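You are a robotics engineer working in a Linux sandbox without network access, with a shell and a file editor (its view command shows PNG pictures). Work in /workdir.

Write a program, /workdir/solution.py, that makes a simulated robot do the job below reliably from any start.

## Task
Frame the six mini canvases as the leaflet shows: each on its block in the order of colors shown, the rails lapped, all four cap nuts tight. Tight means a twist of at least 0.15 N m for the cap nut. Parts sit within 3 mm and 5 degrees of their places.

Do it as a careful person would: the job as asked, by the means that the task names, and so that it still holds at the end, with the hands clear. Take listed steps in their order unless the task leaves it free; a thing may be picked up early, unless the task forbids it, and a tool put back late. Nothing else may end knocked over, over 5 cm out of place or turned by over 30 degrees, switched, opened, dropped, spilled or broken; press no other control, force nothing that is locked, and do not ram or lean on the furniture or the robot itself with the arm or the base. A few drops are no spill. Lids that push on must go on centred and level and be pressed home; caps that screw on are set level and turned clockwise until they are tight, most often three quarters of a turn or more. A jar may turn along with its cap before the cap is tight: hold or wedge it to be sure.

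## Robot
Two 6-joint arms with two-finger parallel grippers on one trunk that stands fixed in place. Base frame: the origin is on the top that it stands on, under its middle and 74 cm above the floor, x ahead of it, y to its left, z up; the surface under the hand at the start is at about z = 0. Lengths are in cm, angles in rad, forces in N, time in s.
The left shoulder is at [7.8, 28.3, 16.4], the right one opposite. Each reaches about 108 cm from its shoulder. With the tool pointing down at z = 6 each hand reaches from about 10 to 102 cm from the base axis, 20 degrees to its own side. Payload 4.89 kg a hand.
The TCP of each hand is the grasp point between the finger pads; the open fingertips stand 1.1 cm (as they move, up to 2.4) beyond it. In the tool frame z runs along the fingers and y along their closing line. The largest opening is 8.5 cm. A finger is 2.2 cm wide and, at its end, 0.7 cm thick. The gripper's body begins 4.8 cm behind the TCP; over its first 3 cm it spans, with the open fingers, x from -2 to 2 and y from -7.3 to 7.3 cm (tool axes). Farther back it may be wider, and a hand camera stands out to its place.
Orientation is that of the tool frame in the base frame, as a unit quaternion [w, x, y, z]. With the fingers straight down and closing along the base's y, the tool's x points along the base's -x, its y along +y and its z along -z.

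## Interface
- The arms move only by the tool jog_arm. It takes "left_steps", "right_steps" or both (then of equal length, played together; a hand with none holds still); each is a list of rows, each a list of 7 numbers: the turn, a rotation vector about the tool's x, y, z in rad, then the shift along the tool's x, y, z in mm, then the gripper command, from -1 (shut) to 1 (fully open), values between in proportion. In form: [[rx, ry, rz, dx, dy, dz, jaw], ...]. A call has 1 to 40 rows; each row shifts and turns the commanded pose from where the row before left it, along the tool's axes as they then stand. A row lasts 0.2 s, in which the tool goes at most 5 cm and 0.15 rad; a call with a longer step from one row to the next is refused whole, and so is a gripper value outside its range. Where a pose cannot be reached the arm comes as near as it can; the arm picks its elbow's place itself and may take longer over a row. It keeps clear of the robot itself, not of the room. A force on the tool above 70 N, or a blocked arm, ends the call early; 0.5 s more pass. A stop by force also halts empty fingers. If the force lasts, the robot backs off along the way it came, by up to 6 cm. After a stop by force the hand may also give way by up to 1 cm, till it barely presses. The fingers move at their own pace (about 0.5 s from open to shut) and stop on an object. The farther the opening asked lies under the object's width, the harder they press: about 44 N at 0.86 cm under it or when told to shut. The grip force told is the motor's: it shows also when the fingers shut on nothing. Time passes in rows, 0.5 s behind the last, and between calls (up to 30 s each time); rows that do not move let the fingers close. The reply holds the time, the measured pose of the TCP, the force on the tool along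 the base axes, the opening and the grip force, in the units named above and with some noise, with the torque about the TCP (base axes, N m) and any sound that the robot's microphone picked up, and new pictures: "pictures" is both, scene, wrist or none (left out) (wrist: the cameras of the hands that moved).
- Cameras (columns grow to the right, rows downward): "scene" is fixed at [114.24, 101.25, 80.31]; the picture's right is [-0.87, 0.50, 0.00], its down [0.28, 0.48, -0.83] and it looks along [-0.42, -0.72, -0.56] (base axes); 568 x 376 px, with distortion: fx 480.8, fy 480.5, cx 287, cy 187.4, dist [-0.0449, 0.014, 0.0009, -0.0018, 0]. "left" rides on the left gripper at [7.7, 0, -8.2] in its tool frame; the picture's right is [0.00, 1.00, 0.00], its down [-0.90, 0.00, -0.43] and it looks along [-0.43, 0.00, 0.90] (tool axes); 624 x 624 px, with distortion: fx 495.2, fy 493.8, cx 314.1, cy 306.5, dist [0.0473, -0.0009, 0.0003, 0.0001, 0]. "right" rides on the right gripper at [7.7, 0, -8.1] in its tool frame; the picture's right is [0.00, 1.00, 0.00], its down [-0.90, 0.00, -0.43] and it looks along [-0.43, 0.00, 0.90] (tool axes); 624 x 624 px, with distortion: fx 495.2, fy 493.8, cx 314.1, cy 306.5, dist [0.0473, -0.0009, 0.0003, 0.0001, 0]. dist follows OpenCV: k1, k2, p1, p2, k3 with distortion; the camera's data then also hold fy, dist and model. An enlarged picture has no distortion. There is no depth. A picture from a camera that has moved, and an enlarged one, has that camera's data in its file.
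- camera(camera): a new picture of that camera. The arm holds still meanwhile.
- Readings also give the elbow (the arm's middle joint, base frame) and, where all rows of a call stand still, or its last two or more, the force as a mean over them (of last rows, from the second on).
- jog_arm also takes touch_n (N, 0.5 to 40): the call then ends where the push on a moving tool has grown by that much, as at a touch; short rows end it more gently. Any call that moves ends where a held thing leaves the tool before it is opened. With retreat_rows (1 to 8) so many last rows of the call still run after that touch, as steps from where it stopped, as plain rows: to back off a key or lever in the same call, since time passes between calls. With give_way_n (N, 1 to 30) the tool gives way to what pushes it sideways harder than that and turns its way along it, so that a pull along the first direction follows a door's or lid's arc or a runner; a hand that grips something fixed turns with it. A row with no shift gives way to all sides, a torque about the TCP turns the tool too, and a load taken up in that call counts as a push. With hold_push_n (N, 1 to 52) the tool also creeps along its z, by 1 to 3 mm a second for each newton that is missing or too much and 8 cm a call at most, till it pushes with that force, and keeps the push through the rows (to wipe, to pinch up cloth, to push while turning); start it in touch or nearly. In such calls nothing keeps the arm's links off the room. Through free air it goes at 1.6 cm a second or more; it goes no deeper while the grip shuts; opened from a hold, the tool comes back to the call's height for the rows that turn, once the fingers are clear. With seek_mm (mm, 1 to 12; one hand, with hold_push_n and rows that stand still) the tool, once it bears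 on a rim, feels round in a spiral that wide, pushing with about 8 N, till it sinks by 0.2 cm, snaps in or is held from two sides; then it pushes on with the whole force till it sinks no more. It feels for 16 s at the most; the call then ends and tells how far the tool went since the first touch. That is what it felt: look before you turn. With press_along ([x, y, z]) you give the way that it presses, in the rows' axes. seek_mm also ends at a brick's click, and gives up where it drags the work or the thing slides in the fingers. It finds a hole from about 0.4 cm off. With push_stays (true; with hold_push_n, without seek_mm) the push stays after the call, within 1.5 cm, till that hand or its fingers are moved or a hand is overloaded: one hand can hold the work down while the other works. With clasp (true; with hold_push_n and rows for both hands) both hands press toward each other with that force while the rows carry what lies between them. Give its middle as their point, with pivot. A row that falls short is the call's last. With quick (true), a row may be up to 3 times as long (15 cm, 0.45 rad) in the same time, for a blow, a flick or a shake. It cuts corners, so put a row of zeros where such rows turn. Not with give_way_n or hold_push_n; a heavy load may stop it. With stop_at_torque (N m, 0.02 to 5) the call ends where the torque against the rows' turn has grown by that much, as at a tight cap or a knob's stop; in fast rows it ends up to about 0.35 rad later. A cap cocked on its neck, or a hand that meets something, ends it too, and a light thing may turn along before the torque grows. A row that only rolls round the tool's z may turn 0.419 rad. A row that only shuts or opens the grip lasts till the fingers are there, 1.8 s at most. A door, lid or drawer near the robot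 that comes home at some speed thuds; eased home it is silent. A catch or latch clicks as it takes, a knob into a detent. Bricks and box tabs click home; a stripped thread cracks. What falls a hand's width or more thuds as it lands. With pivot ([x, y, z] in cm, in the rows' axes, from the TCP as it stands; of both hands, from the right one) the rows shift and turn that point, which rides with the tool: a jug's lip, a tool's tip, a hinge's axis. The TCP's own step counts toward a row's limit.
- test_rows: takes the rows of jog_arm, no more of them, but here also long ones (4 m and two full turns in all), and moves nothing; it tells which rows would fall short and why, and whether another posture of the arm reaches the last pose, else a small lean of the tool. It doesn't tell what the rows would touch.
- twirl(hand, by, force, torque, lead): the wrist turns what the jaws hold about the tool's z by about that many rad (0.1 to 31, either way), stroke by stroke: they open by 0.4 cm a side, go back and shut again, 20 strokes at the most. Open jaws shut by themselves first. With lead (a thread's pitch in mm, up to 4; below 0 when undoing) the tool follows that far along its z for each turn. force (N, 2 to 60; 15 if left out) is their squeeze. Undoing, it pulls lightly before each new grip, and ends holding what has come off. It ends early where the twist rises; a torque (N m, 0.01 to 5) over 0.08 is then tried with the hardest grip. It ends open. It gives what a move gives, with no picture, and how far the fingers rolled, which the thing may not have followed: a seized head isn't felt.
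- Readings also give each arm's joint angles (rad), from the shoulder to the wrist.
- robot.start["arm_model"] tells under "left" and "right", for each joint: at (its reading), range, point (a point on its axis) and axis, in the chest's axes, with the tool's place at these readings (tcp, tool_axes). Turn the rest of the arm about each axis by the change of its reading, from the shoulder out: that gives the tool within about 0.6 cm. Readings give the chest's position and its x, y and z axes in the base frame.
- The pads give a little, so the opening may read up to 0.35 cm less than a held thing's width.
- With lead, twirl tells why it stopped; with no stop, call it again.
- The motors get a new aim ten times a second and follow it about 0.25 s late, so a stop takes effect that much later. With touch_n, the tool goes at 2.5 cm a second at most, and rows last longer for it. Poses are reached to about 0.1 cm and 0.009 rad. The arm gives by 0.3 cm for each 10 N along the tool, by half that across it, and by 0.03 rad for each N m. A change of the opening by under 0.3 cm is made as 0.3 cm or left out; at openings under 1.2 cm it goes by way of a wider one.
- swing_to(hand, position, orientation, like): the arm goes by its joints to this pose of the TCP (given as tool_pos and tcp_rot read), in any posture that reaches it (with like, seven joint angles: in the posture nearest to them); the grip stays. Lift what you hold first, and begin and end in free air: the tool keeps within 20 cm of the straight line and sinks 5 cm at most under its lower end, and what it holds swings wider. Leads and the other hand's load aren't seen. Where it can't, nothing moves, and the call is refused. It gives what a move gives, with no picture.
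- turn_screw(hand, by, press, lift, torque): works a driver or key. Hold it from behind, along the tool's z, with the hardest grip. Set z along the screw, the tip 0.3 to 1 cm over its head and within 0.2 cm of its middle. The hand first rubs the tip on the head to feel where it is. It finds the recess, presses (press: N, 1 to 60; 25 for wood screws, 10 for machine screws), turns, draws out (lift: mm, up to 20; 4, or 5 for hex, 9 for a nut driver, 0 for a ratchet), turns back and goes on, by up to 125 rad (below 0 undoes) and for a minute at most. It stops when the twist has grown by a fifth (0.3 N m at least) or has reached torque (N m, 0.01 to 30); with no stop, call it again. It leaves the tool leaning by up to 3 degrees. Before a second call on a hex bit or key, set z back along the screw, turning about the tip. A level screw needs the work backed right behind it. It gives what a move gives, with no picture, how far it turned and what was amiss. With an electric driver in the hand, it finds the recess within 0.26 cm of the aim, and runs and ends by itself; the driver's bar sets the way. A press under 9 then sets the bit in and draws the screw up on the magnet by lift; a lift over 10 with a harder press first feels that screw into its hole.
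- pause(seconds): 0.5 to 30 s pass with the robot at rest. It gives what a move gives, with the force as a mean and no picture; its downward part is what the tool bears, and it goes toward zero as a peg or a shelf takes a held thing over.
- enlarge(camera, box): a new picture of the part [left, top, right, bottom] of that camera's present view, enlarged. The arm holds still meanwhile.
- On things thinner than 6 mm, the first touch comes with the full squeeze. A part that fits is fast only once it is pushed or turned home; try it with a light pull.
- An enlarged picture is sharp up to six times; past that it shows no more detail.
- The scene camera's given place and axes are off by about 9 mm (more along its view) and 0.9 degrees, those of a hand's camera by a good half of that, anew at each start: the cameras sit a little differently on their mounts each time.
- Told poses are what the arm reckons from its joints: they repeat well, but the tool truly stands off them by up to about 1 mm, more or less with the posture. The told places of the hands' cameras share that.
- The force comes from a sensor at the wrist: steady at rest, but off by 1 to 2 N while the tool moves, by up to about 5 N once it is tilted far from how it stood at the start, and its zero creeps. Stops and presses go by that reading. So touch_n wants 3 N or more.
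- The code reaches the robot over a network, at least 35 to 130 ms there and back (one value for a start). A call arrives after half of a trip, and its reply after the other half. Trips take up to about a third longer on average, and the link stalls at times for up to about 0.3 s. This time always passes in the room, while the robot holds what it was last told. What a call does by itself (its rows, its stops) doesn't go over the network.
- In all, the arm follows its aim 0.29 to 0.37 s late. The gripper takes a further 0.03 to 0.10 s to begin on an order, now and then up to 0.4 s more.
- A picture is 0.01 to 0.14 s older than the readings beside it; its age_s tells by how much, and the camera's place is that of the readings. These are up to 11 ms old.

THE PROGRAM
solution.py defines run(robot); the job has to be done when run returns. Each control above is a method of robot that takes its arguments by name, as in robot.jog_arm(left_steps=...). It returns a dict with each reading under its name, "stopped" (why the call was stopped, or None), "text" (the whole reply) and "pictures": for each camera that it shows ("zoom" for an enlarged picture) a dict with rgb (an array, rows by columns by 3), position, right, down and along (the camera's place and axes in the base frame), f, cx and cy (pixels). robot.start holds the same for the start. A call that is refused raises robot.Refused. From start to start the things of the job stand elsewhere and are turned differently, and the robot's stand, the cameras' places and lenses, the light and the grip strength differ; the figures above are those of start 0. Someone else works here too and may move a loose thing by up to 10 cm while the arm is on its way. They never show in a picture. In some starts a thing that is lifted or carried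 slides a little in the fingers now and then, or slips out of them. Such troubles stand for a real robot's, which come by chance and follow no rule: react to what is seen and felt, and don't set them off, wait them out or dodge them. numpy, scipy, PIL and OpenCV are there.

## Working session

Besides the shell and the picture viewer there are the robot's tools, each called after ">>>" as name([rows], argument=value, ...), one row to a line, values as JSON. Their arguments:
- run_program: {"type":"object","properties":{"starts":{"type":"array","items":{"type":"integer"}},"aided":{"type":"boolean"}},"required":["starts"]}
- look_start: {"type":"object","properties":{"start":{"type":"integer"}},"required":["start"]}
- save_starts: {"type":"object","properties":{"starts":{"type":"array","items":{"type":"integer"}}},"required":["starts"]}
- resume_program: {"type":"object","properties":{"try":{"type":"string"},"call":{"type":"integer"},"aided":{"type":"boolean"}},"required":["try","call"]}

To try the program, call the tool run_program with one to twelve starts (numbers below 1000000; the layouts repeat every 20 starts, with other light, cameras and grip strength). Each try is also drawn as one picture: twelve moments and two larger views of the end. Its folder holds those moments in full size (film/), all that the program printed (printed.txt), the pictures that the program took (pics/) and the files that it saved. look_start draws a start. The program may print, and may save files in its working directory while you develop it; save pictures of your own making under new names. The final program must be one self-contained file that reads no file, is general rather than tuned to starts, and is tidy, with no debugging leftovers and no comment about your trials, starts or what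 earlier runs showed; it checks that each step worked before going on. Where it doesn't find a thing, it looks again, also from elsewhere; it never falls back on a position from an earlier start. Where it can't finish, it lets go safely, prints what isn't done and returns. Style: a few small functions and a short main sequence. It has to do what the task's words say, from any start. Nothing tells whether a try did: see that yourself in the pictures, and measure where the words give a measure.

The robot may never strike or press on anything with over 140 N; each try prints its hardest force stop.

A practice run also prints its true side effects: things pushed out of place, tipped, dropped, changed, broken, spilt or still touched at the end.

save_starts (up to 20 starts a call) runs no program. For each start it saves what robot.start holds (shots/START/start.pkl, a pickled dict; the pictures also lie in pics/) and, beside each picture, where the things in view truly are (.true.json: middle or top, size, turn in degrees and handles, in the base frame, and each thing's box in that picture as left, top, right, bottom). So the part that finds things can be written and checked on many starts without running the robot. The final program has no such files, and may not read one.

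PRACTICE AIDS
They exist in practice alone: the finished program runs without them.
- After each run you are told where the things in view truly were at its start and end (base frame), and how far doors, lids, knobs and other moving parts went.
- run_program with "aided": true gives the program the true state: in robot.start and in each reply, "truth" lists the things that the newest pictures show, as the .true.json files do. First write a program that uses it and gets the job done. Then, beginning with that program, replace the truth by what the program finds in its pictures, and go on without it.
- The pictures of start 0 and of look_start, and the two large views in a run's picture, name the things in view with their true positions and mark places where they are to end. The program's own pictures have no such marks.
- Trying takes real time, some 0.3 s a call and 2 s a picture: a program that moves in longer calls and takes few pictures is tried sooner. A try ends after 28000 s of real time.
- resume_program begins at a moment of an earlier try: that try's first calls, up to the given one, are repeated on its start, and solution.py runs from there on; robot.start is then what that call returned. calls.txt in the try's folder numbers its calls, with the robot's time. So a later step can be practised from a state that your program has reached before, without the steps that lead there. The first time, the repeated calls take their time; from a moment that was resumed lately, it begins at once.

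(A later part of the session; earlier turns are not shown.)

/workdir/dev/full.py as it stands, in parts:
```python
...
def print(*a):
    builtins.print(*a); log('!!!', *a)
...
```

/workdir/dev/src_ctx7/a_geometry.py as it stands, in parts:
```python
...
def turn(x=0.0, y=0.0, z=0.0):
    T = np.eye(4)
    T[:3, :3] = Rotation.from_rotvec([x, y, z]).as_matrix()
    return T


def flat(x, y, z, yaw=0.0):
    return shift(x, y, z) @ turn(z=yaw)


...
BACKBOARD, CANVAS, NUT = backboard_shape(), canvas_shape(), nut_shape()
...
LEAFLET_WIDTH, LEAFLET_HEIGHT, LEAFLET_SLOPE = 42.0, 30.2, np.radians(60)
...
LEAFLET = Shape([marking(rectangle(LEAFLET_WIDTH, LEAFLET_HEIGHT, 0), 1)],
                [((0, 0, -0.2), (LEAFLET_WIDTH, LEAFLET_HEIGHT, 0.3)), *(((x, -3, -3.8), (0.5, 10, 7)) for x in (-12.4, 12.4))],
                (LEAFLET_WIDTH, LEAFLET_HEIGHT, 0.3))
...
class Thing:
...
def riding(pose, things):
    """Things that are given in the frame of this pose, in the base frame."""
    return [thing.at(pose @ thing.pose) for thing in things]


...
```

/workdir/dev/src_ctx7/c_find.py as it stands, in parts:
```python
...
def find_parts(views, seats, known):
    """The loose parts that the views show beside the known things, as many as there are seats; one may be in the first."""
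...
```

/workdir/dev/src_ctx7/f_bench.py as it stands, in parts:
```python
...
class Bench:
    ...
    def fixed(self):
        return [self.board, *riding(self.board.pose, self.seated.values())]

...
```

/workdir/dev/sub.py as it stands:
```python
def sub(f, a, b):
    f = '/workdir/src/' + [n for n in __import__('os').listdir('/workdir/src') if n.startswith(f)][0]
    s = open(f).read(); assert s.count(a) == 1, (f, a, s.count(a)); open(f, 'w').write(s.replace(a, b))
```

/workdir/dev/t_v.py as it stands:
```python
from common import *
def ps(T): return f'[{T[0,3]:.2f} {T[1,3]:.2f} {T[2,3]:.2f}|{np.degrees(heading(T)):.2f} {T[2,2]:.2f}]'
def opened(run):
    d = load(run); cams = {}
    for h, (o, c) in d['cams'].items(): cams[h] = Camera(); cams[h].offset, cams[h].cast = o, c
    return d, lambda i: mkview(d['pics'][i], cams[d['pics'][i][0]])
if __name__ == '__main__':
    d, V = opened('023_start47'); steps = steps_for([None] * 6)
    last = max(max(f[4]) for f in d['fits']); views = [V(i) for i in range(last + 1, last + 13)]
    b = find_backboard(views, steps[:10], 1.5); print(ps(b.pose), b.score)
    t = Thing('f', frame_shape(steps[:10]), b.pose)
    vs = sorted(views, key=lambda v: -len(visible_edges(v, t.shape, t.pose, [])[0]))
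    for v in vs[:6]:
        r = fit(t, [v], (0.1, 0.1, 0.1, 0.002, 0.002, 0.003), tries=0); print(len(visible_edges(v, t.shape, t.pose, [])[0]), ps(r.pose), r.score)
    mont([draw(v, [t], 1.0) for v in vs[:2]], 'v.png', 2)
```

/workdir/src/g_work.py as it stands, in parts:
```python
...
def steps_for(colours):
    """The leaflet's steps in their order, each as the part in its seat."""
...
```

>>> run_program(starts=[102,110,111,112,113,114,115,116,117,118,119])

```text
start 102: the program ran to its end; ended at 1851 s after 559 calls; force stops 0; side effects: none; picture: runs/033_start102/film.png
truly, at the start (base frame, cm): frame backboard middle [58.5, 0.1, 2.2], turned 77.0 degrees; long rail middle [54.6, -40.0, 1.9], turned -180.0 degrees; short rail middle [57.7, -33.1, 1.9], turned -179.0 degrees; long rail middle [56.6, -27.3, 1.9], turned -179.0 degrees; short rail middle [57.5, -21.5, 1.9], turned -179.0 degrees; purple mini canvas middle [44.5, 31.0, 1.5], turned 90.0 degrees; pink mini canvas middle [55.5, 39.5, 1.5], turned 90.0 degrees; orange mini canvas middle [45.7, 20.7, 1.5], turned -178.0 degrees; yellow mini canvas middle [55.5, 22.5, 1.5], turned 90.0 degrees; teal mini canvas middle [46.6, 38.8, 1.5], turned -80.0 degrees; blue mini canvas middle [56.9, 30.8, 1.5], turned -176.0 degrees; cap nut middle [66.1, 17.1, 1.0], turned -5.0 degrees; cap nut middle [64.5, 28.1, 1.6], turned 90.0 degrees; cap nut middle [62.1, 20.9, 1.6], turned 164.0 degrees; cap nut middle [63.8, 38.1, 1.6], turned -153.0 degrees; parts board middle [52.5, 31.0, 0.5], turned 90.0 degrees
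truly, at the end (base frame, cm): frame backboard middle [58.2, 0.1, 2.2], turned 77.0 degrees; long rail middle [68.3, -2.0, 2.4], turned -102.0 degrees; short rail middle [55.6, -12.1, 2.4], turned 167.0 degrees; long rail middle [48.2, 2.4, 2.4], turned -102.0 degrees; short rail middle [61.0, 12.5, 2.4], turned 167.0 degrees; purple mini canvas middle [52.6, -5.8, 2.6], turned 78.0 degrees; pink mini canvas middle [54.1, 1.0, 2.6], turned 77.0 degrees; orange mini canvas middle [55.7, 7.8, 2.6], turned -103.0 degrees; yellow mini canvas middle [60.8, -7.5, 2.6], turned 78.0 degrees; teal mini canvas middle [62.3, -0.7, 2.6], turned -102.0 degrees; blue mini canvas middle [63.8, 6.1, 2.6], turned 78.0 degrees; cap nut middle [51.0, 14.7, 4.1], turned -3.0 degrees; cap nut middle [45.5, -9.9, 4.1], turned 45.0 degrees; cap nut middle [70.9, 10.2, 4.1], turned 121.0 degrees; cap nut middle [65.5, -14.4, 4.1], turned 135.0 degrees; paint-stained t-shirt middle [29.0, -53.5, 5.4], its own corners (two of the hem, then the upper outer ends) [[26.9, -62.9, 0.2], [27.3, -59.2, 0.1], [36.8, -63.4, 2.1], [30.6, -63.0, 0.2]], the middle of its top edge [28.9, -48.6, 9.9], 12% lying open

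start 110: the program ran to its end; ended at 1514 s after 555 calls; force stops 0; side effects: none; picture: runs/033_start110/film.png
truly, at the start (base frame, cm): frame backboard middle [54.7, 1.4, 2.2], turned 92.0 degrees; long rail middle [48.3, -38.8, 1.9], turned 7.0 degrees; short rail middle [54.0, -32.9, 1.9], turned -177.0 degrees; long rail middle [52.7, -27.2, 1.9], turned -177.0 degrees; short rail middle [46.0, -21.2, 1.9], turned 171.0 degrees; purple mini canvas middle [44.5, 31.0, 1.5], turned 90.0 degrees; pink mini canvas middle [55.5, 39.5, 1.5], turned 90.0 degrees; orange mini canvas middle [49.4, 21.6, 1.5], turned 92.0 degrees; yellow mini canvas middle [66.1, 22.6, 1.5], turned -98.0 degrees; teal mini canvas middle [44.5, 39.5, 1.5], turned 90.0 degrees; blue mini canvas middle [59.2, 30.8, 1.5], turned -172.0 degrees; cap nut middle [67.2, 33.5, 1.6], turned 139.0 degrees; cap nut middle [52.6, 31.3, 1.6], turned 54.0 degrees; cap nut middle [56.7, 17.4, 1.0], turned -175.0 degrees; cap nut middle [64.5, 39.7, 1.6], turned 90.0 degrees; parts board middle [52.5, 31.0, 0.5], turned 90.0 degrees
truly, at the end (base frame, cm): frame backboard middle [54.5, 1.4, 2.2], turned 92.0 degrees; long rail middle [44.2, 1.2, 2.4], turned 92.0 degrees; short rail middle [55.0, -11.1, 2.4], turned -179.0 degrees; long rail middle [64.8, 1.8, 2.4], turned -88.0 degrees; short rail middle [54.1, 14.1, 2.4], turned -178.0 degrees; purple mini canvas middle [50.6, -5.7, 2.6], turned 92.0 degrees; pink mini canvas middle [50.3, 1.3, 2.6], turned 92.0 degrees; orange mini canvas middle [50.1, 8.3, 2.6], turned 92.0 degrees; yellow mini canvas middle [58.9, -5.4, 2.6], turned -88.0 degrees; teal mini canvas middle [58.7, 1.6, 2.6], turned 92.0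 degrees; blue mini canvas middle [58.5, 8.5, 2.6], turned 92.0 degrees; cap nut middle [64.2, 14.4, 4.1], turned 103.0 degrees; cap nut middle [65.1, -10.8, 4.1], turned 6.0 degrees; cap nut middle [43.8, 13.7, 4.1], turned -71.0 degrees; cap nut middle [44.7, -11.5, 4.1], turned 23.0 degrees; paint-stained t-shirt middle [29.0, -53.5, 5.4], its own corners (two of the hem, then the upper outer ends) [[26.9, -62.9, 0.2], [27.3, -59.2, 0.1], [36.8, -63.4, 2.1], [30.6, -63.0, 0.2]], the middle of its top edge [28.9, -48.6, 9.9], 12% lying open

start 111: the program ran to its end; ended at 1672 s after 677 calls; force stops 0; side effects: none; picture: runs/033_start111/film.png
truly, at the start (base frame, cm): frame backboard middle [56.6, 0.2, 2.2], turned -103.0 degrees; long rail middle [53.9, -39.7, 1.9], turned -176.0 degrees; short rail middle [54.4, -33.9, 1.9], turned -176.0 degrees; long rail middle [51.4, -28.5, 1.9], turned 175.0 degrees; short rail middle [53.5, -22.3, 1.9], turned -176.0 degrees; purple mini canvas middle [44.5, 31.0, 1.5], turned 90.0 degrees; pink mini canvas middle [57.9, 39.1, 1.5], turned -106.0 degrees; orange mini canvas middle [44.5, 22.5, 1.5], turned 90.0 degrees; yellow mini canvas middle [53.9, 23.1, 1.5], turned -105.0 degrees; teal mini canvas middle [44.5, 39.5, 1.5], turned 90.0 degrees; blue mini canvas middle [55.5, 31.0, 1.5], turned 90.0 degrees; cap nut middle [50.9, 36.7, 1.6], turned -52.0 degrees; cap nut middle [62.3, 32.5, 1.6], turned 88.0 degrees; cap nut middle [65.8, 37.3, 1.6], turned -41.0 degrees; cap nut middle [69.8, 19.6, 1.0], turned -90.0 degrees; parts board middle [52.5, 31.0, 0.5], turned 90.0 degrees
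truly, at the end (base frame, cm): frame backboard middle [56.3, 0.3, 2.2], turned -103.0 degrees; long rail middle [46.3, 2.6, 2.4], turned -103.0 degrees; short rail middle [53.6, -12.0, 2.4], turned 167.0 degrees; long rail middle [66.3, -2.0, 2.4], turned -103.0 degrees; short rail middle [59.1, 12.7, 2.4], turned 167.0 degrees; purple mini canvas middle [50.7, -5.5, 2.6], turned 77.0 degrees; pink mini canvas middle [52.3, 1.2, 2.6], turned -103.0 degrees; orange mini canvas middle [53.8, 8.0, 2.6], turned 77.0 degrees; yellow mini canvas middle [58.8, -7.4, 2.6], turned -103.0 degrees; teal mini canvas middle [60.4, -0.6, 2.6], turned 77.0 degrees; blue mini canvas middle [62.0, 6.2, 2.6], turned 77.0 degrees; cap nut middle [63.4, -14.2, 4.1], turned -112.0 degrees; cap nut middle [69.0, 10.3, 4.1], turned 59.0 degrees; cap nut middle [43.6, -9.7, 4.1], turned -114.0 degrees; cap nut middle [49.1, 14.9, 4.1], turned -49.0 degrees; paint-stained t-shirt middle [29.0, -53.5, 5.4], its own corners (two of the hem, then the upper outer ends) [[26.9, -62.9, 0.2], [27.3, -59.2, 0.1], [36.8, -63.4, 2.1], [30.6, -63.0, 0.2]], the middle of its top edge [28.9, -48.6, 9.9], 12% lying open
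At the cap nut 2: the arm stopped in row 4 (left hand): the held thing left the tool; the commanded pose is now the measured one.
At the cap nut 4: the leaflet is in the arm's way.

start 112: the program ran to its end; ended at 1312 s after 496 calls; force stops 0; side effects: none; picture: runs/033_start112/film.png
truly, at the start (base frame, cm): frame backboard middle [51.1, 1.0, 2.2], turned 78.0 degrees; long rail middle [53.0, -38.3, 1.9], turned -179.0 degrees; short rail middle [59.5, -31.4, 1.9], turned -172.0 degrees; long rail middle [52.8, -26.7, 1.9], turned -179.0 degrees; short rail middle [53.6, -20.9, 1.9], turned -179.0 degrees; purple mini canvas middle [44.5, 31.0, 1.5], turned 90.0 degrees; pink mini canvas middle [55.5, 39.5, 1.5], turned 90.0 degrees; orange mini canvas middle [44.5, 22.5, 1.5], turned 90.0 degrees; yellow mini canvas middle [55.5, 22.5, 1.5], turned 90.0 degrees; teal mini canvas middle [44.5, 39.5, 1.5], turned 90.0 degrees; blue mini canvas middle [55.5, 31.0, 1.5], turned 90.0 degrees; cap nut middle [61.2, 33.7, 1.6], turned 88.0 degrees; cap nut middle [64.9, 32.1, 1.6], turned 62.0 degrees; cap nut middle [67.3, 23.1, 1.6], turned -159.0 degrees; cap nut middle [70.0, 40.1, 1.0], turned -88.0 degrees; parts board middle [52.5, 31.0, 0.5], turned 90.0 degrees
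truly, at the end (base frame, cm): frame backboard middle [50.8, 1.2, 2.2], turned 78.0 degrees; long rail middle [40.8, 3.5, 2.4], turned -102.0 degrees; short rail middle [48.1, -11.1, 2.4], turned 167.0 degrees; long rail middle [60.8, -1.1, 2.4], turned -102.0 degrees; short rail middle [53.5, 13.6, 2.4], turned 168.0 degrees; purple mini canvas middle [45.2, -4.7, 2.6], turned 78.0 degrees; pink mini canvas middle [46.7, 2.0, 2.6], turned 78.0 degrees; orange mini canvas middle [48.2, 8.9, 2.6], turned 77.0 degrees; yellow mini canvas middle [53.3, -6.6, 2.6], turned 78.0 degrees; teal mini canvas middle [54.9, 0.3, 2.6], turned 78.0 degrees; blue mini canvas middle [56.4, 7.1, 2.6], turned 77.0 degrees; cap nut middle [58.1, -13.3, 4.1], turned 27.0 degrees; cap nut middle [38.1, -8.9, 4.1], turned 13.0 degrees; cap nut middle [63.4, 11.3, 4.1], turned 163.0 degrees; cap nut middle [43.5, 15.7, 4.1], turned -73.0 degrees; paint-stained t-shirt middle [29.0, -53.5, 5.4], its own corners (two of the hem, then the upper outer ends) [[26.9, -62.9, 0.2], [27.3, -59.2, 0.1], [36.8, -63.4, 2.1], [30.6, -63.0, 0.2]], the middle of its top edge [28.9, -48.6, 9.9], 12% lying open

start 113: the program ran to its end; ended at 1608 s after 568 calls; force stops 0; side effects: none; picture: runs/033_start113/film.png
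truly, at the start (base frame, cm): frame backboard middle [55.2, 5.2, 2.2], turned 92.0 degrees; long rail middle [51.8, -34.9, 1.9], turned 1.0 degrees; short rail middle [59.0, -26.4, 1.9], turned 180.0 degrees; long rail middle [58.0, -20.6, 1.9], turned 180.0 degrees; short rail middle [59.0, -14.8, 1.9], turned 180.0 degrees; purple mini canvas middle [49.6, 37.6, 1.5], turned 85.0 degrees; pink mini canvas middle [60.5, 44.5, 1.5], turned 90.0 degrees; orange mini canvas middle [49.8, 28.5, 1.5], turned -174.0 degrees; yellow mini canvas middle [59.5, 24.9, 1.5], turned 178.0 degrees; teal mini canvas middle [50.4, 46.3, 1.5], turned 15.0 degrees; blue mini canvas middle [60.5, 36.0, 1.5], turned 90.0 degrees; cap nut middle [66.9, 26.8, 1.6], turned -11.0 degrees; cap nut middle [69.0, 46.8, 1.6], turned -10.0 degrees; cap nut middle [72.8, 26.9, 1.6], turned -1.0 degrees; cap nut middle [69.7, 38.7, 1.6], turned 171.0 degrees; leaflet middle [24.6, 6.3, 13.3], turned 105.0 degrees
truly, at the end (base frame, cm): frame backboard middle [54.9, 5.2, 2.2], turned 92.0 degrees; long rail middle [44.6, 4.9, 2.4], turned 92.0 degrees; short rail middle [54.5, 17.9, 2.4], turned -178.0 degrees; long rail middle [65.2, 5.6, 2.4], turned -88.0 degrees; short rail middle [55.4, -7.4, 2.4], turned -179.0 degrees; purple mini canvas middle [51.0, -1.9, 2.6], turned 92.0 degrees; pink mini canvas middle [50.7, 5.1, 2.6], turned 92.0 degrees; orange mini canvas middle [50.5, 12.0, 2.6], turned 92.0 degrees; yellow mini canvas middle [59.3, -1.6, 2.6], turned 92.0 degrees; teal mini canvas middle [59.1, 5.4, 2.6], turned -88.0 degrees; blue mini canvas middle [58.9, 12.3, 2.6], turned 91.0 degrees; cap nut middle [65.6, -7.0, 4.1], turned -56.0 degrees; cap nut middle [45.2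, -7.8, 4.1], turned -72.0 degrees; cap nut middle [44.3, 17.4, 4.1], turned -18.0 degrees; cap nut middle [64.7, 18.2, 4.1], turned 121.0 degrees; paint-stained t-shirt middle [34.0, -48.5, 5.4], its own corners (two of the hem, then the upper outer ends) [[31.9, -57.9, 0.2], [32.3, -54.2, 0.1], [41.8, -58.4, 2.1], [35.6, -58.0, 0.2]], the middle of its top edge [33.9, -43.6, 9.9], 12% lying open

start 114: the program ran to its end; ended at 1422 s after 533 calls; force stops 0; side effects: none; picture: runs/033_start114/film.png
truly, at the start (base frame, cm): frame backboard middle [54.7, -0.1, 2.2], turned -173.0 degrees; long rail middle [55.3, -37.4, 1.9], turned 176.0 degrees; short rail middle [56.8, -31.7, 1.9], turned 176.0 degrees; long rail middle [56.2, -25.8, 1.9], turned 176.0 degrees; short rail middle [57.6, -20.1, 1.9], turned 176.0 degrees; purple mini canvas middle [44.5, 31.0, 1.5], turned 90.0 degrees; pink mini canvas middle [55.5, 39.5, 1.5], turned 90.0 degrees; orange mini canvas middle [44.5, 22.5, 1.5], turned 90.0 degrees; yellow mini canvas middle [55.6, 25.3, 1.5], turned 88.0 degrees; teal mini canvas middle [44.5, 39.5, 1.5], turned 90.0 degrees; blue mini canvas middle [64.7, 34.8, 1.5], turned 70.0 degrees; cap nut middle [63.7, 24.2, 1.6], turned -33.0 degrees; cap nut middle [66.6, 19.6, 1.6], turned 149.0 degrees; cap nut middle [61.9, 19.2, 1.6], turned 104.0 degrees; cap nut middle [62.0, 41.4, 1.6], turned 105.0 degrees; parts board middle [56.0, -28.7, 0.5], turned 86.0 degrees
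truly, at the end (base frame, cm): frame backboard middle [54.4, -0.1, 2.2], turned -173.0 degrees; long rail middle [55.7, -10.3, 2.4], turned -173.0 degrees; short rail middle [67.0, 1.4, 2.4], turned -83.0 degrees; long rail middle [53.3, 10.1, 2.4], turned -173.0 degrees; short rail middle [41.9, -1.6, 2.4], turned -84.0 degrees; purple mini canvas middle [47.0, 3.2, 2.6], turned 7.0 degrees; pink mini canvas middle [54.0, 4.1, 2.6], turned 7.0 degrees; orange mini canvas middle [60.9, 4.9, 2.6], turned 7.0 degrees; yellow mini canvas middle [48.0, -5.1, 2.6], turned 7.0 degrees; teal mini canvas middle [55.0, -4.2, 2.6], turned 7.0 degrees; blue mini canvas middle [61.9, -3.4, 2.6], turned 7.0 degrees; cap nut middle [40.7, 8.6, 4.1], turned -81.0 degrees; cap nut middle [65.7, 11.6, 4.1], turned 137.0 degrees; cap nut middle [68.2, -8.7, 4.1], turned 59.0 degrees; cap nut middle [43.1, -11.7, 4.1], turned -44.0 degrees; paint-stained t-shirt middle [29.0, -53.5, 5.4], its own corners (two of the hem, then the upper outer ends) [[26.9, -62.9, 0.2], [27.3, -59.2, 0.1], [36.8, -63.4, 2.1], [30.6, -63.0, 0.2]], the middle of its top edge [28.9, -48.6, 9.9], 12% lying open
At the cap nut 1: the arm stopped in row 8 (left hand): the held thing left the tool; the commanded pose is now the measured one.

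start 115: the program ran to its end; ended at 1392 s after 515 calls; force stops 0; side effects: none; picture: runs/033_start115/film.png
truly, at the start (base frame, cm): frame backboard middle [50.4, 1.2, 2.2], turned 91.0 degrees; long rail middle [55.7, -39.9, 1.9], turned 177.0 degrees; short rail middle [57.0, -34.1, 1.9], turned 177.0 degrees; long rail middle [49.1, -27.6, 1.9], turned -10.0 degrees; short rail middle [60.2, -21.8, 1.9], turned 178.0 degrees; purple mini canvas middle [44.5, 31.0, 1.5], turned 90.0 degrees; pink mini canvas middle [55.1, 41.5, 1.5], turned 56.0 degrees; orange mini canvas middle [50.2, 22.2, 1.5], turned -171.0 degrees; yellow mini canvas middle [57.9, 22.7, 1.5], turned 3.0 degrees; teal mini canvas middle [44.5, 39.5, 1.5], turned 90.0 degrees; blue mini canvas middle [55.5, 31.0, 1.5], turned 90.0 degrees; cap nut middle [67.1, 17.2, 1.0], turned 178.0 degrees; cap nut middle [66.0, 26.3, 1.6], turned -100.0 degrees; cap nut middle [62.1, 32.6, 1.6], turned 48.0 degrees; cap nut middle [64.5, 39.7, 1.6], turned 90.0 degrees; parts board middle [52.5, 31.0, 0.5], turned 90.0 degrees
truly, at the end (base frame, cm): frame backboard middle [50.0, 1.1, 2.2], turned 91.0 degrees; long rail middle [39.7, 1.0, 2.4], turned -89.0 degrees; short rail middle [49.8, 13.8, 2.4], turned -179.0 degrees; long rail middle [60.3, 1.4, 2.4], turned -89.0 degrees; short rail middle [50.3, -11.5, 2.4], turned -179.0 degrees; purple mini canvas middle [45.9, -6.0, 2.6], turned 91.0 degrees; pink mini canvas middle [45.8, 1.0, 2.6], turned 91.0 degrees; orange mini canvas middle [45.7, 8.0, 2.6], turned -88.0 degrees; yellow mini canvas middle [54.3, -5.8, 2.6], turned -89.0 degrees; teal mini canvas middle [54.2, 1.2, 2.6], turned 91.0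 degrees; blue mini canvas middle [54.0, 8.2, 2.6], turned 91.0 degrees; cap nut middle [39.5, 13.5, 4.1], turned 161.0 degrees; cap nut middle [59.9, 13.9, 4.1], turned -146.0 degrees; cap nut middle [40.1, -11.7, 4.1], turned -63.0 degrees; cap nut middle [60.5, -11.3, 4.1], turned 18.0 degrees; paint-stained t-shirt middle [29.0, -53.5, 5.4], its own corners (two of the hem, then the upper outer ends) [[26.9, -62.9, 0.2], [27.3, -59.2, 0.1], [36.8, -63.4, 2.1], [30.6, -63.0, 0.2]], the middle of its top edge [28.9, -48.6, 9.9], 12% lying open

start 116: the program ran to its end; ended at 1516 s after 584 calls; force stops 0; side effects: none; picture: runs/033_start116/film.png
truly, at the start (base frame, cm): frame backboard middle [49.0, -0.4, 2.2], turned -83.0 degrees; long rail middle [50.5, -39.6, 1.9], turned 171.0 degrees; short rail middle [52.4, -34.0, 1.9], turned 171.0 degrees; long rail middle [52.3, -28.1, 1.9], turned 171.0 degrees; short rail middle [54.2, -22.5, 1.9], turned 171.0 degrees; purple mini canvas middle [44.5, 31.0, 1.5], turned 90.0 degrees; pink mini canvas middle [64.9, 37.1, 1.5], turned 47.0 degrees; orange mini canvas middle [44.5, 22.5, 1.5], turned 90.0 degrees; yellow mini canvas middle [54.5, 18.5, 1.4], turned -90.0 degrees; teal mini canvas middle [47.2, 40.6, 1.5], turned -99.0 degrees; blue mini canvas middle [55.5, 31.0, 1.5], turned 90.0 degrees; cap nut middle [61.0, 22.9, 1.6], turned -113.0 degrees; cap nut middle [60.4, 17.1, 1.0], turned -5.0 degrees; cap nut middle [70.0, 30.9, 1.0], turned -83.0 degrees; cap nut middle [57.1, 25.0, 1.6], turned 163.0 degrees; parts board middle [52.5, 31.0, 0.5], turned 90.0 degrees
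truly, at the end (base frame, cm): frame backboard middle [48.6, -0.4, 2.2], turned -83.0 degrees; long rail middle [38.4, -1.5, 2.4], turned -83.0 degrees; short rail middle [47.2, 12.3, 2.4], turned -173.0 degrees; long rail middle [58.8, 0.8, 2.4], turned 97.0 degrees; short rail middle [50.1, -12.9, 2.4], turned -174.0 degrees; purple mini canvas middle [45.3, -7.8, 2.6], turned 96.0 degrees; pink mini canvas middle [44.5, -0.9, 2.6], turned 97.0 degrees; orange mini canvas middle [43.7, 6.1, 2.6], turned 97.0 degrees; yellow mini canvas middle [53.6, -6.8, 2.6], turned -84.0 degrees; teal mini canvas middle [52.8, 0.1, 2.6], turned 96.0 degrees; blue mini canvas middle [51.9, 7.0, 2.6], turned 97.0 degrees; cap nut middle [39.9, -14.1, 4.1], turned -154.0 degrees; cap nut middle [37.0, 11.0, 4.1], turned 75.0 degrees; cap nut middle [57.3, 13.3, 4.1], turned -33.0 degrees; cap nut middle [60.2, -11.7, 4.1], turned 117.0 degrees; paint-stained t-shirt middle [29.0, -53.5, 5.4], its own corners (two of the hem, then the upper outer ends) [[26.9, -62.9, 0.2], [27.3, -59.2, 0.1], [36.8, -63.4, 2.1], [30.6, -63.0, 0.2]], the middle of its top edge [28.9, -48.6, 9.9], 12% lying open

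start 117: the program ran to its end; ended at 1518 s after 588 calls; force stops 0; side effects: none; picture: runs/033_start117/film.png
truly, at the start (base frame, cm): frame backboard middle [50.3, -0.7, 2.2], turned 88.0 degrees; long rail middle [49.5, -38.6, 1.9], turned 173.0 degrees; short rail middle [54.5, -34.0, 1.9], turned -179.0 degrees; long rail middle [50.9, -27.1, 1.9], turned 173.0 degrees; short rail middle [47.3, -20.2, 1.9], turned -7.0 degrees; purple mini canvas middle [44.5, 31.0, 1.5], turned 90.0 degrees; pink mini canvas middle [53.6, 39.4, 1.5], turned -98.0 degrees; orange mini canvas middle [45.9, 19.8, 1.5], turned -172.0 degrees; yellow mini canvas middle [56.7, 20.2, 1.5], turned -48.0 degrees; teal mini canvas middle [44.5, 39.5, 1.5], turned 90.0 degrees; blue mini canvas middle [57.4, 30.4, 1.5], turned -172.0 degrees; cap nut middle [69.8, 32.8, 1.0], turned -94.0 degrees; cap nut middle [64.5, 28.1, 1.6], turned 90.0 degrees; cap nut middle [66.6, 18.1, 1.2], turned -53.0 degrees; cap nut middle [66.0, 38.7, 1.6], turned -75.0 degrees; parts board middle [52.5, 31.0, 0.5], turned 90.0 degrees
truly, at the end (base frame, cm): frame backboard middle [50.1, -0.7, 2.2], turned 87.0 degrees; long rail middle [60.3, -1.1, 2.4], turned -93.0 degrees; short rail middle [49.5, -13.3, 2.4], turned 177.0 degrees; long rail middle [39.8, -0.2, 2.4], turned -92.0 degrees; short rail middle [50.5, 12.0, 2.4], turned -3.0 degrees; purple mini canvas middle [45.6, -7.5, 2.6], turned 87.0 degrees; pink mini canvas middle [45.9, -0.5, 2.6], turned -93.0 degrees; orange mini canvas middle [46.2, 6.5, 2.6], turned -93.0 degrees; yellow mini canvas middle [54.0, -7.9, 2.6], turned -93.0 degrees; teal mini canvas middle [54.3, -0.9, 2.6], turned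 87.0 degrees; blue mini canvas middle [54.6, 6.1, 2.6], turned 88.0 degrees; cap nut middle [40.4, 12.3, 4.1], turned -99.0 degrees; cap nut middle [39.3, -12.8, 4.1], turned -15.0 degrees; cap nut middle [60.8, 11.4, 4.1], turned -7.0 degrees; cap nut middle [59.7, -13.7, 4.1], turned -154.0 degrees; parts board middle [50.6, -30.0, 0.5], turned 83.0 degrees
At the cap nut 1: the arm stopped in row 4 (left hand): the held thing left the tool; the commanded pose is now the measured one.

start 118: the program ran to its end; ended at 1396 s after 515 calls; force stops 0; side effects: none; picture: runs/033_start118/film.png
truly, at the start (base frame, cm): frame backboard middle [54.7, 4.1, 2.2], turned 93.0 degrees; long rail middle [57.0, -33.5, 1.9], turned 170.0 degrees; short rail middle [52.8, -27.4, 1.9], turned 176.0 degrees; long rail middle [52.2, -21.5, 1.9], turned 176.0 degrees; short rail middle [53.6, -15.8, 1.9], turned 176.0 degrees; purple mini canvas middle [44.5, 36.0, 1.5], turned 90.0 degrees; pink mini canvas middle [55.5, 44.5, 1.5], turned 90.0 degrees; orange mini canvas middle [46.2, 25.3, 1.5], turned 163.0 degrees; yellow mini canvas middle [55.5, 27.5, 1.5], turned 90.0 degrees; teal mini canvas middle [45.4, 46.4, 1.5], turned 122.0 degrees; blue mini canvas middle [55.5, 36.0, 1.5], turned 90.0 degrees; cap nut middle [63.4, 26.1, 1.6], turned 147.0 degrees; cap nut middle [67.7, 30.8, 1.6], turned 85.0 degrees; cap nut middle [66.7, 35.7, 1.6], turned 16.0 degrees; cap nut middle [67.4, 43.4, 1.6], turned -59.0 degrees; leaflet middle [21.4, 12.9, 13.3], turned 92.0 degrees
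truly, at the end (base frame, cm): frame backboard middle [54.5, 4.0, 2.2], turned 93.0 degrees; long rail middle [64.7, 4.6, 2.4], turned -87.0 degrees; short rail middle [53.9, 16.7, 2.4], turned -177.0 degrees; long rail middle [44.2, 3.6, 2.4], turned 93.0 degrees; short rail middle [55.1, -8.5, 2.4], turned -178.0 degrees; purple mini canvas middle [50.6, -3.1, 2.6], turned 93.0 degrees; pink mini canvas middle [50.3, 3.8, 2.6], turned 93.0 degrees; orange mini canvas middle [49.9, 10.8, 2.6], turned 93.0 degrees; yellow mini canvas middle [59.1, -2.7, 2.6], turned 93.0 degrees; teal mini canvas middle [58.7, 4.3, 2.6], turned 93.0 degrees; blue mini canvas middle [58.3, 11.2, 2.6], turned 93.0 degrees; cap nut middle [65.3, -8.0, 4.1], turned 95.0 degrees; cap nut middle [64.0, 17.2, 4.1], turned 53.0 degrees; cap nut middle [43.6, 16.1, 4.1], turned -22.0 degrees; cap nut middle [44.9, -9.1, 4.1], turned -119.0 degrees; paint-stained t-shirt middle [29.0, -48.5, 5.4], its own corners (two of the hem, then the upper outer ends) [[26.9, -57.9, 0.2], [27.3, -54.2, 0.1], [36.8, -58.4, 2.1], [30.6, -58.0, 0.2]], the middle of its top edge [28.9, -43.6, 9.9], 12% lying open

start 119: the program ran to its end; ended at 1471 s after 560 calls; force stops 0; side effects: none; picture: runs/033_start119/film.png
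truly, at the start (base frame, cm): frame backboard middle [46.8, 2.7, 2.2], turned 93.0 degrees; long rail middle [56.0, -39.2, 1.9], turned -167.0 degrees; short rail middle [55.7, -33.3, 1.9], turned -167.0 degrees; long rail middle [55.0, -27.2, 1.9], turned -175.0 degrees; short rail middle [54.3, -20.8, 1.9], turned 8.0 degrees; purple mini canvas middle [44.5, 31.0, 1.5], turned 90.0 degrees; pink mini canvas middle [59.5, 41.7, 1.5], turned 22.0 degrees; orange mini canvas middle [44.5, 22.5, 1.5], turned 90.0 degrees; yellow mini canvas middle [55.5, 22.5, 1.5], turned 90.0 degrees; teal mini canvas middle [44.5, 39.5, 1.5], turned 90.0 degrees; blue mini canvas middle [55.5, 31.0, 1.5], turned 90.0 degrees; cap nut middle [66.9, 20.7, 1.6], turned 41.0 degrees; cap nut middle [61.9, 26.6, 1.6], turned 69.0 degrees; cap nut middle [62.6, 33.5, 1.6], turned -98.0 degrees; cap nut middle [69.9, 38.9, 1.0], turned -94.0 degrees; parts board middle [52.5, 31.0, 0.5], turned 90.0 degrees
truly, at the end (base frame, cm): frame backboard middle [46.5, 2.9, 2.2], turned 92.0 degrees; long rail middle [56.8, 3.4, 2.4], turned 93.0 degrees; short rail middle [47.1, -9.7, 2.4], turned -178.0 degrees; long rail middle [36.3, 2.5, 2.4], turned -87.0 degrees; short rail middle [46.0, 15.6, 2.4], turned 2.0 degrees; purple mini canvas middle [42.6, -4.2, 2.6], turned 93.0 degrees; pink mini canvas middle [42.3, 2.7, 2.6], turned -87.0 degrees; orange mini canvas middle [42.1, 9.6, 2.6], turned 93.0 degrees; yellow mini canvas middle [51.1, -3.9, 2.6], turned 93.0 degrees; teal mini canvas middle [50.8, 3.1, 2.6], turned 93.0 degrees; blue mini canvas middle [50.4, 10.0, 2.6], turned 92.0 degrees; cap nut middle [56.2, 15.9, 4.1], turned -57.0 degrees; cap nut middle [57.3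, -9.3, 4.1], turned 20.0 degrees; cap nut middle [36.9, -10.1, 4.1], turned -157.0 degrees; cap nut middle [35.8, 15.0, 4.1], turned -58.0 degrees; parts board middle [54.0, -30.7, 0.5], turned 103.0 degrees
```

```bash
cd /workdir; sed -n '/install (<cap nut 1/,$p' runs/024_start65/log.txt | grep -E "twirl|install|!!!|torque asked|check  =|feel True" | sed -E "s/\{'left_mean.*'fingers/ /; s/\} time.*//" | cut -c1-170
```

```text
464s > install (<cap nut 1 [-12.60 -10.20 4.10 | 0.00 z 0.000 0.000 1.00] 0.00>)
    feel True [41.38 -14.35 6.73 | 135.95 z -0.001 0.003 -1.00] off [-0.01  0.02  0.98] F [0.1, 0.5, 0.0] w 2.08
    twirl dz -0.18 [41.32 -14.29 6.56 | -13.67 z -0.012 -0.013 -1.00] w 3.2   rolled': 18.326, 'strokes': 7
    twirl dz -0.32 [41.33 -14.24 6.24 | -14.14 z -0.023 -0.005 -1.00] w 3.24   rolled': 18.85, 'strokes': 7
    twirl dz -0.17 [41.22 -14.19 6.07 | -13.56 z -0.025 -0.003 -1.00] w 3.16   rolled': 12.566, 'strokes': 7
    twirl dz -0.12 [41.10 -14.12 5.95 | -16.44 z -0.028 0.002 -1.00] w 3.16   rolled': 12.584, 'strokes': 7
!!! At the cap nut 1: the cap nut has not come tight (None).
    STOP right the twist at the wrist rose to the torque asked for [0.7, 0.8, 0.4] [-0.09, 0.11, -0.03]
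    twirl dz -0.12 [41.11 -14.07 6.10 | 85.87 z -0.000 -0.006 -1.00] w 3.24   rolled': 11.013, 'strokes': 7
  check  = <cap nut 1 [41.03 -13.97 4.07 | 0.00 z 0.000 0.000 1.00] 0.88>
906s > install (<cap nut 2 [-12.60 10.20 4.10 | 0.00 z 0.000 0.000 1.00] 0.00>)
    feel True [40.97 6.41 6.62 | 150.09 z 0.002 0.001 -1.00] off [0.    0.    0.893] F [-0.4, 0.3, 0.5] w 2.0
    twirl dz -0.41 [41.08 6.28 6.20 | -0.23 z 0.002 0.006 -1.00] w 3.16   rolled': 18.326, 'strokes': 7
    twirl dz -0.24 [41.02 6.26 5.96 | 0.00 z 0.006 -0.006 -1.00] w 3.16   rolled': 18.85, 'strokes': 7
    STOP left the twist at the wrist rose to the torque asked for [-0.7, 0.6, 0.0] [-0.08, -0.11, 0.01]
    twirl dz -0.02 [41.02 6.24 5.94 | -179.31 z 0.006 -0.006 -1.00] w 3.08   rolled': 0.977, 'strokes': 2
  check  = <cap nut 2 [40.89 6.23 4.01 | 0.00 z 0.000 0.000 1.00] 0.89>
1096s > install (<cap nut 3 [12.60 -10.20 4.10 | 0.00 z 0.000 0.000 1.00] 0.00>)
!!! At the cap nut 3: the arm stopped in row 9 (left hand): the held thing left the tool; the commanded pose is now the measured one.
      feel True [50.50 31.04 3.61 | 179.85 z -0.548 0.007 -0.84] off [-0.053  0.026  0.282] F [1.3, 0.4, 0.4] w 2.08
    feel True [66.17 -14.05 6.71 | 149.87 z 0.009 0.002 -1.00] off [ 0.04  -0.03   0.915] F [-0.8, 0.6, 0.8] w 2.08
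    twirl dz -0.21 [66.21 -14.06 6.44 | -0.11 z -0.000 -0.004 -1.00] w 3.2   rolled': 18.326, 'strokes': 7
    twirl dz -0.34 [66.21 -14.12 6.10 | -0.46 z -0.020 0.000 -1.00] w 3.2   rolled': 18.85, 'strokes': 7
    STOP left the twist at the wrist rose to the torque asked for [-0.9, 0.4, 0.0] [-0.08, -0.12, 0.01]
    twirl dz -0.09 [66.20 -14.11 6.01 | 130.97 z -0.012 0.003 -1.00] w 3.28   rolled': 10.053, 'strokes': 9
  check  = <cap nut 3 [66.12 -14.14 4.07 | 0.00 z 0.000 0.000 1.00] 0.89>
1436s > install (<cap nut 4 [12.60 10.20 4.10 | 0.00 z 0.000 0.000 1.00] 0.00>)
      feel True [59.33 31.02 3.61 | 179.55 z 0.548 -0.006 -0.84] off [0.091 0.014 0.339] F [-2.8, -0.2, 1.0] w 2.08
    feel True [66.10 6.29 6.75 | 164.94 z -0.002 0.002 -1.00] off [ 0.03  -0.01   0.908] F [-0.6, 0.0, 0.2] w 2.08
    twirl dz -0.26 [66.05 6.35 6.51 | 4.59 z -0.008 0.006 -1.00] w 3.2   rolled': 18.5, 'strokes': 7
    twirl dz -0.29 [66.13 6.41 6.22 | 4.59 z -0.000 0.006 -1.00] w 3.2   rolled': 18.85, 'strokes': 7
    STOP left the twist at the wrist rose to the torque asked for [-0.7, -0.3, 0.3] [0.02, -0.07, 0.0]
    twirl dz -0.16 [66.08 6.39 6.06 | -109.95 z 0.010 0.017 -1.00] w 3.24   rolled': 4.416, 'strokes': 7
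  check  = <cap nut 4 [65.99 6.43 4.13 | 0.00 z 0.000 0.000 1.00] 0.80>
```

```bash
cd /workdir && sed -n '/install (<cap nut 2/,$p' runs/033_start111/log.txt | grep -E "install|!!!|best_move|leaflet|find_parts|END" | cut -c1-290; grep -A30 "install (<cap nut" runs/033_start102/log.txt | grep -E "twirl|install|STOP.*(twist|turns)" | sed -E "s/\{'left_mean.*'fingers/ /; s/\} time.*//" | cut -c1-130
```

```text
696s > install (<cap nut 2 [-12.60 10.20 4.10 | 0.00 z 0.000 0.000 1.00] 0.00>)
  best_move () = (<grip left c0.6 o3.2 <cap nut [62.26 32.56 1.65 | 0.00 z 0.000 0.000 1.00] 0.94> hold [-0.00 0.00 2.03 | 180.00 z 0.000 0.000 -1.00]> [43.74 -9.78 4.10 | -42.98 z 0.000 -0.000 1.00])
!!! At the cap nut 2: the arm stopped in row 4 (left hand): the held thing left the tool; the commanded pose is now the measured one.
    find_parts () = (<cap nut [65.72 37.37 1.70 | 0.00 z 0.000 0.000 1.00] 0.93> <cap nut [62.29 32.57 1.58 | 0.00 z 0.000 0.000 1.00] 0.92> <cap nut [25.32 8.63 2.93 | -154.03 z -0.873 -0.425 0.24] 0.85>)
  best_move () = (<grip left c0.6 o3.2 <cap nut [65.72 37.37 1.70 | 0.00 z 0.000 0.000 1.00] 0.93> hold [-0.00 -0.00 2.03 | -165.00 z 0.000 0.000 -1.00]> [43.76 -9.72 4.10 | -57.97 z 0.000 -0.000 1.00])
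981s > install (<cap nut 3 [12.60 -10.20 4.10 | 0.00 z 0.000 0.000 1.00] 0.00>)
  best_move () = (<grip left c0.6 o3.2 <cap nut [62.29 32.57 1.58 | 0.00 z 0.000 0.000 1.00] 0.92> hold [-0.00 0.00 2.03 | 180.00 z 0.000 0.000 -1.00]> [69.28 10.18 4.10 | -13.23 z 0.000 -0.000 1.00])
1168s > install (<cap nut 4 [12.60 10.20 4.10 | 0.00 z 0.000 0.000 1.00] 0.00>)
  best_move () = None
    best_move () = (<grip left c6.0 o3.2 <cap nut [25.32 8.63 2.93 | -154.03 z -0.873 -0.425 0.24] 0.85> hold [-1.43 0.00 1.43 | -0.00 z 0.707 -0.000 -0.71]> [44.46 31.04 2.05 | -149.97 z -0.331 -0.192 0.92])
    1168s > move_leaflet ([22.84 1.79 13.42 | 84.27 z 0.862 -0.086 0.50])
      find_leaflet () = <leaflet [24.17 2.00 13.42 | 89.83 z 0.866 -0.003 0.50] 0.92>
      1179s > carry_leaflet ()
      find_leaflet () = <leaflet [22.42 1.82 13.42 | 83.99 z 0.861 -0.091 0.50] 0.90>
!!! At the cap nut 4: the leaflet is in the arm's way.
    find_parts () = (<cap nut [69.76 19.70 1.14 | -3.55 z 0.998 -0.062 0.00] 0.91>)
  best_move () = None
    best_move () = (<grip left c3.3 o3.2 <cap nut [69.76 19.70 1.14 | -3.55 z 0.998 -0.062 0.00] 0.91> hold [-2.03 0.00 0.00 | 180.00 z 1.000 0.000 -0.00]> [55.47 31.04 2.13 | 30.08 z 0.612 0.354 0.71])
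    1252s > move_leaflet ([22.84 -0.21 13.42 | 84.27 z 0.862 -0.086 0.50])
      find_leaflet () = <leaflet [22.44 1.83 13.42 | 84.08 z 0.861 -0.089 0.50] 0.94>
      1289s > carry_leaflet ()
      find_leaflet () = <leaflet [22.47 -0.28 13.42 | 84.09 z 0.861 -0.089 0.50] 0.93>
  best_move () = (<grip left c0.5 o3.2 <cap nut [55.47 31.04 1.64 | 0.00 z 0.000 0.000 1.00] 0.91> hold [-0.00 0.00 2.03 | 180.00 z 0.000 0.000 -1.00]> [49.25 14.95 4.10 | -13.05 z 0.000 -0.000 1.00])
  best_move () = (<grip left c0.5 o3.2 <cap nut [54.78 30.58 1.44 | 0.00 z 0.000 0.000 1.00] 0.91> hold [-0.00 0.00 2.03 | 180.00 z 0.000 0.000 -1.00]> [49.25 14.95 4.10 | -13.05 z 0.000 -0.000 1.00])
  find_parts () = ()
1593s > put_leaflet_back ()
  1593s > move_leaflet ([22.54 11.60 13.42 | 87.27 z 0.865 -0.041 0.50])
    find_leaflet () = <leaflet [22.49 -0.30 13.42 | 84.11 z 0.861 -0.089 0.50] 0.91>
    1630s > carry_leaflet ()
    find_leaflet () = <leaflet [22.12 12.38 13.42 | 87.89 z 0.865 -0.032 0.50] 0.87>
END 1672s cpu 468s views 158 to do 0 board <backboard [56.24 0.41 0.00 | 77.18 z 0.000 0.000 1.00] 0.80>
489s > install (<cap nut 1 [-12.60 -10.20 4.10 | 0.00 z 0.000 0.000 1.00] 0.00>)
    twirl dz -0.21 [65.69 -14.49 6.56 | -7.23 z -0.010 -0.003 -1.00] w 3.2   rolled': 18.5, 'strokes': 7
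    twirl dz -0.27 [65.63 -14.50 6.17 | -6.31 z 0.002 0.006 -1.00] w 3.16   rolled': 18.85, 'strokes': 7
    twirl dz -0.13 [65.58 -14.51 6.19 | -15.29 z 0.001 0.004 -1.00] w 3.08   rolled': 12.584, 'strokes': 6
    STOP left the twist at the wrist rose to the torque asked for [1.1, -0.4, -0.9] [0.1, 0.12, -0.02]
    twirl dz -0.01 [65.63 -14.57 6.34 | -121.34 z 0.002 0.013 -1.00] w 3.16   rolled': 4.869, 'strokes': 5
778s > install (<cap nut 2 [-12.60 10.20 4.10 | 0.00 z 0.000 0.000 1.00] 0.00>)
    twirl dz -0.35 [45.66 -9.83 6.46 | -12.74 z 0.004 -0.015 -1.00] w 3.2   rolled': 18.326, 'strokes': 7
    twirl dz -0.35 [45.66 -9.84 6.17 | -12.63 z -0.001 -0.008 -1.00] w 3.2   rolled': 18.85, 'strokes': 7
    twirl dz -0.27 [45.69 -9.89 6.12 | 11.25 z 0.002 0.000 -1.00] w 3.24   rolled': 9.791, 'strokes': 9
    twirl dz -0.24 [45.64 -9.94 6.07 | -36.36 z -0.002 0.007 -1.00] w 3.08   rolled': 12.915, 'strokes': 8
    STOP left the twist at the wrist rose to the torque asked for [1.4, -0.3, 0.0] [0.07, 0.16, -0.03]
    twirl dz 0.03 [45.59 -9.81 6.58 | 76.61 z 0.011 0.009 -1.00] w 3.16   rolled': 1.082, 'strokes': 3
1130s > install (<cap nut 3 [12.60 -10.20 4.10 | 0.00 z 0.000 0.000 1.00] 0.00>)
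    twirl dz -0.23 [71.16 10.10 6.56 | 17.83 z -0.006 0.011 -1.00] w 3.2   rolled': 18.326, 'strokes': 7
    twirl dz -0.28 [71.17 10.14 6.28 | 17.49 z -0.006 0.001 -1.00] w 3.2   rolled': 15.708, 'strokes': 6
    twirl dz -0.25 [71.20 10.15 6.08 | 17.38 z -0.003 0.004 -1.00] w 3.16   rolled': 9.425, 'strokes': 8
    twirl dz -0.17 [71.16 10.07 6.13 | 131.48 z -0.009 0.004 -1.00] w 3.12   rolled': 7.295, 'strokes': 8
    STOP left the twist at the wrist rose to the torque asked for [1.8, 0.7, 0.3] [-0.08, 0.21, -0.01]
    twirl dz 0.01 [71.17 10.10 6.35 | 117.58 z -0.001 -0.002 -1.00] w 3.16   rolled': 0.157, 'strokes': 2
1441s > install (<cap nut 4 [12.60 10.20 4.10 | 0.00 z 0.000 0.000 1.00] 0.00>)
```

```bash
cd /workdir && python3 - <<'E'
import sys; sys.path.insert(0,'/workdir/dev')
from sub import sub
sub('f', "bench.loose = find_parts(views, riding(bench.board.pose, bench.to_do), bench.fixed())", "bench.loose = find_parts(views, riding(bench.board.pose, bench.to_do), [*bench.fixed(), bench.leaflet])")
E
grep -n -B9 -A22 "At the cap nut 2: the arm" runs/033_start111/log.txt | grep -E "v[0-9]+|backboard|!!!" | cut -c1-220; grep -n -E "move_leaflet|find_leaflet" runs/033_start111/log.txt | head -8 | cut -c1-170
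```

```text
276-  locate (<cap nut [62.26 32.56 1.65 | 0.00 z 0.000 0.000 1.00] 0.94> (v83 v84)) = <cap nut [62.25 32.52 1.65 | 0.00 z 0.000 0.000 1.00] 0.93>
282:!!! At the cap nut 2: the arm stopped in row 4 (left hand): the held thing left the tool; the commanded pose is now the measured one.
286-    find_backboard () = <backboard [56.53 0.27 0.00 | 77.03 z 0.000 -0.000 1.00] 0.81>
297-  locate (<cap nut [65.72 37.37 1.70 | 0.00 z 0.000 0.000 1.00] 0.93> (v101 v102)) = <cap nut [65.75 37.32 1.68 | 0.00 z 0.000 0.000 1.00] 0.92>
303-    fit (<cap nut [46.04 -11.93 7.54 | -57.78 z 0.005 -0.003 1.00] 0.00> (v103)) = <cap nut [46.10 -11.96 7.40 | -54.94 z 0.012 0.005 1.00] 0.92>
304-    fit (<frame [56.53 0.27 0.00 | 77.03 z 0.000 -0.000 1.00] 0.00> (v103)) = <frame [56.52 0.23 0.00 | 77.20 z 0.000 -0.000 1.00] 0.75>
1:find_leaflet () = <leaflet [22.75 11.63 13.42 | 87.33 z 0.865 -0.040 0.50] 0.86>
4:find_leaflet () = <leaflet [22.54 11.60 13.42 | 87.27 z 0.865 -0.041 0.50] 0.96>
5:find_leaflet () = <leaflet [22.42 11.65 13.42 | 87.24 z 0.865 -0.042 0.50] 0.95>
34:  155s > move_leaflet ([24.60 2.00 13.42 | 90.00 z 0.866 -0.000 0.50])
35:    find_leaflet () = <leaflet [22.50 11.62 13.42 | 87.43 z 0.865 -0.039 0.50] 0.88>
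39:    find_leaflet () = <leaflet [24.19 2.09 13.42 | 89.75 z 0.866 -0.004 0.50] 0.87>
362:    1168s > move_leaflet ([22.84 1.79 13.42 | 84.27 z 0.862 -0.086 0.50])
363:      find_leaflet () = <leaflet [24.17 2.00 13.42 | 89.83 z 0.866 -0.003 0.50] 0.92>
```

```bash
cd /workdir/dev && cat > /tmp/tl.py <<'E'
import sys; sys.path.insert(0,'/workdir/dev')
from t_v import *
d, V = opened('033_start111'); steps = steps_for([None] * 6)
views = [V(i) for i in range(85, 101)]
board = Thing('b', BACKBOARD, flat(56.53, 0.27, 0, np.radians(77.03)))
sheet = flat(24.19, 2.09, 13.42, np.radians(89.75)) @ turn(x=LEAFLET_SLOPE)
leaf = Thing('leaflet', LEAFLET, sheet)
fixed = [board, *riding(board.pose, steps[:11])]
for known in (fixed, [*fixed, leaf]):
    t0 = time.time()
    print([(ps(p.pose), round(p.score, 2)) for p in find_parts(views, riding(board.pose, steps[11:]), known)], time.time() - t0)
E
python3 /tmp/tl.py
```

```text
[('[65.72 37.37 1.70|0.00 1.00]', np.float64(0.93)), ('[62.29 32.57 1.58|0.00 1.00]', np.float64(0.92)), ('[25.32 8.63 2.93|-154.03 0.24]', np.float64(0.85))] 185.96558165550232
[('[65.72 37.37 1.70|0.00 1.00]', np.float64(0.93)), ('[62.29 32.57 1.58|0.00 1.00]', np.float64(0.92)), ('[69.84 19.70 0.99|-179.21 -0.00]', np.float64(0.83))] 203.2937047481537
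```

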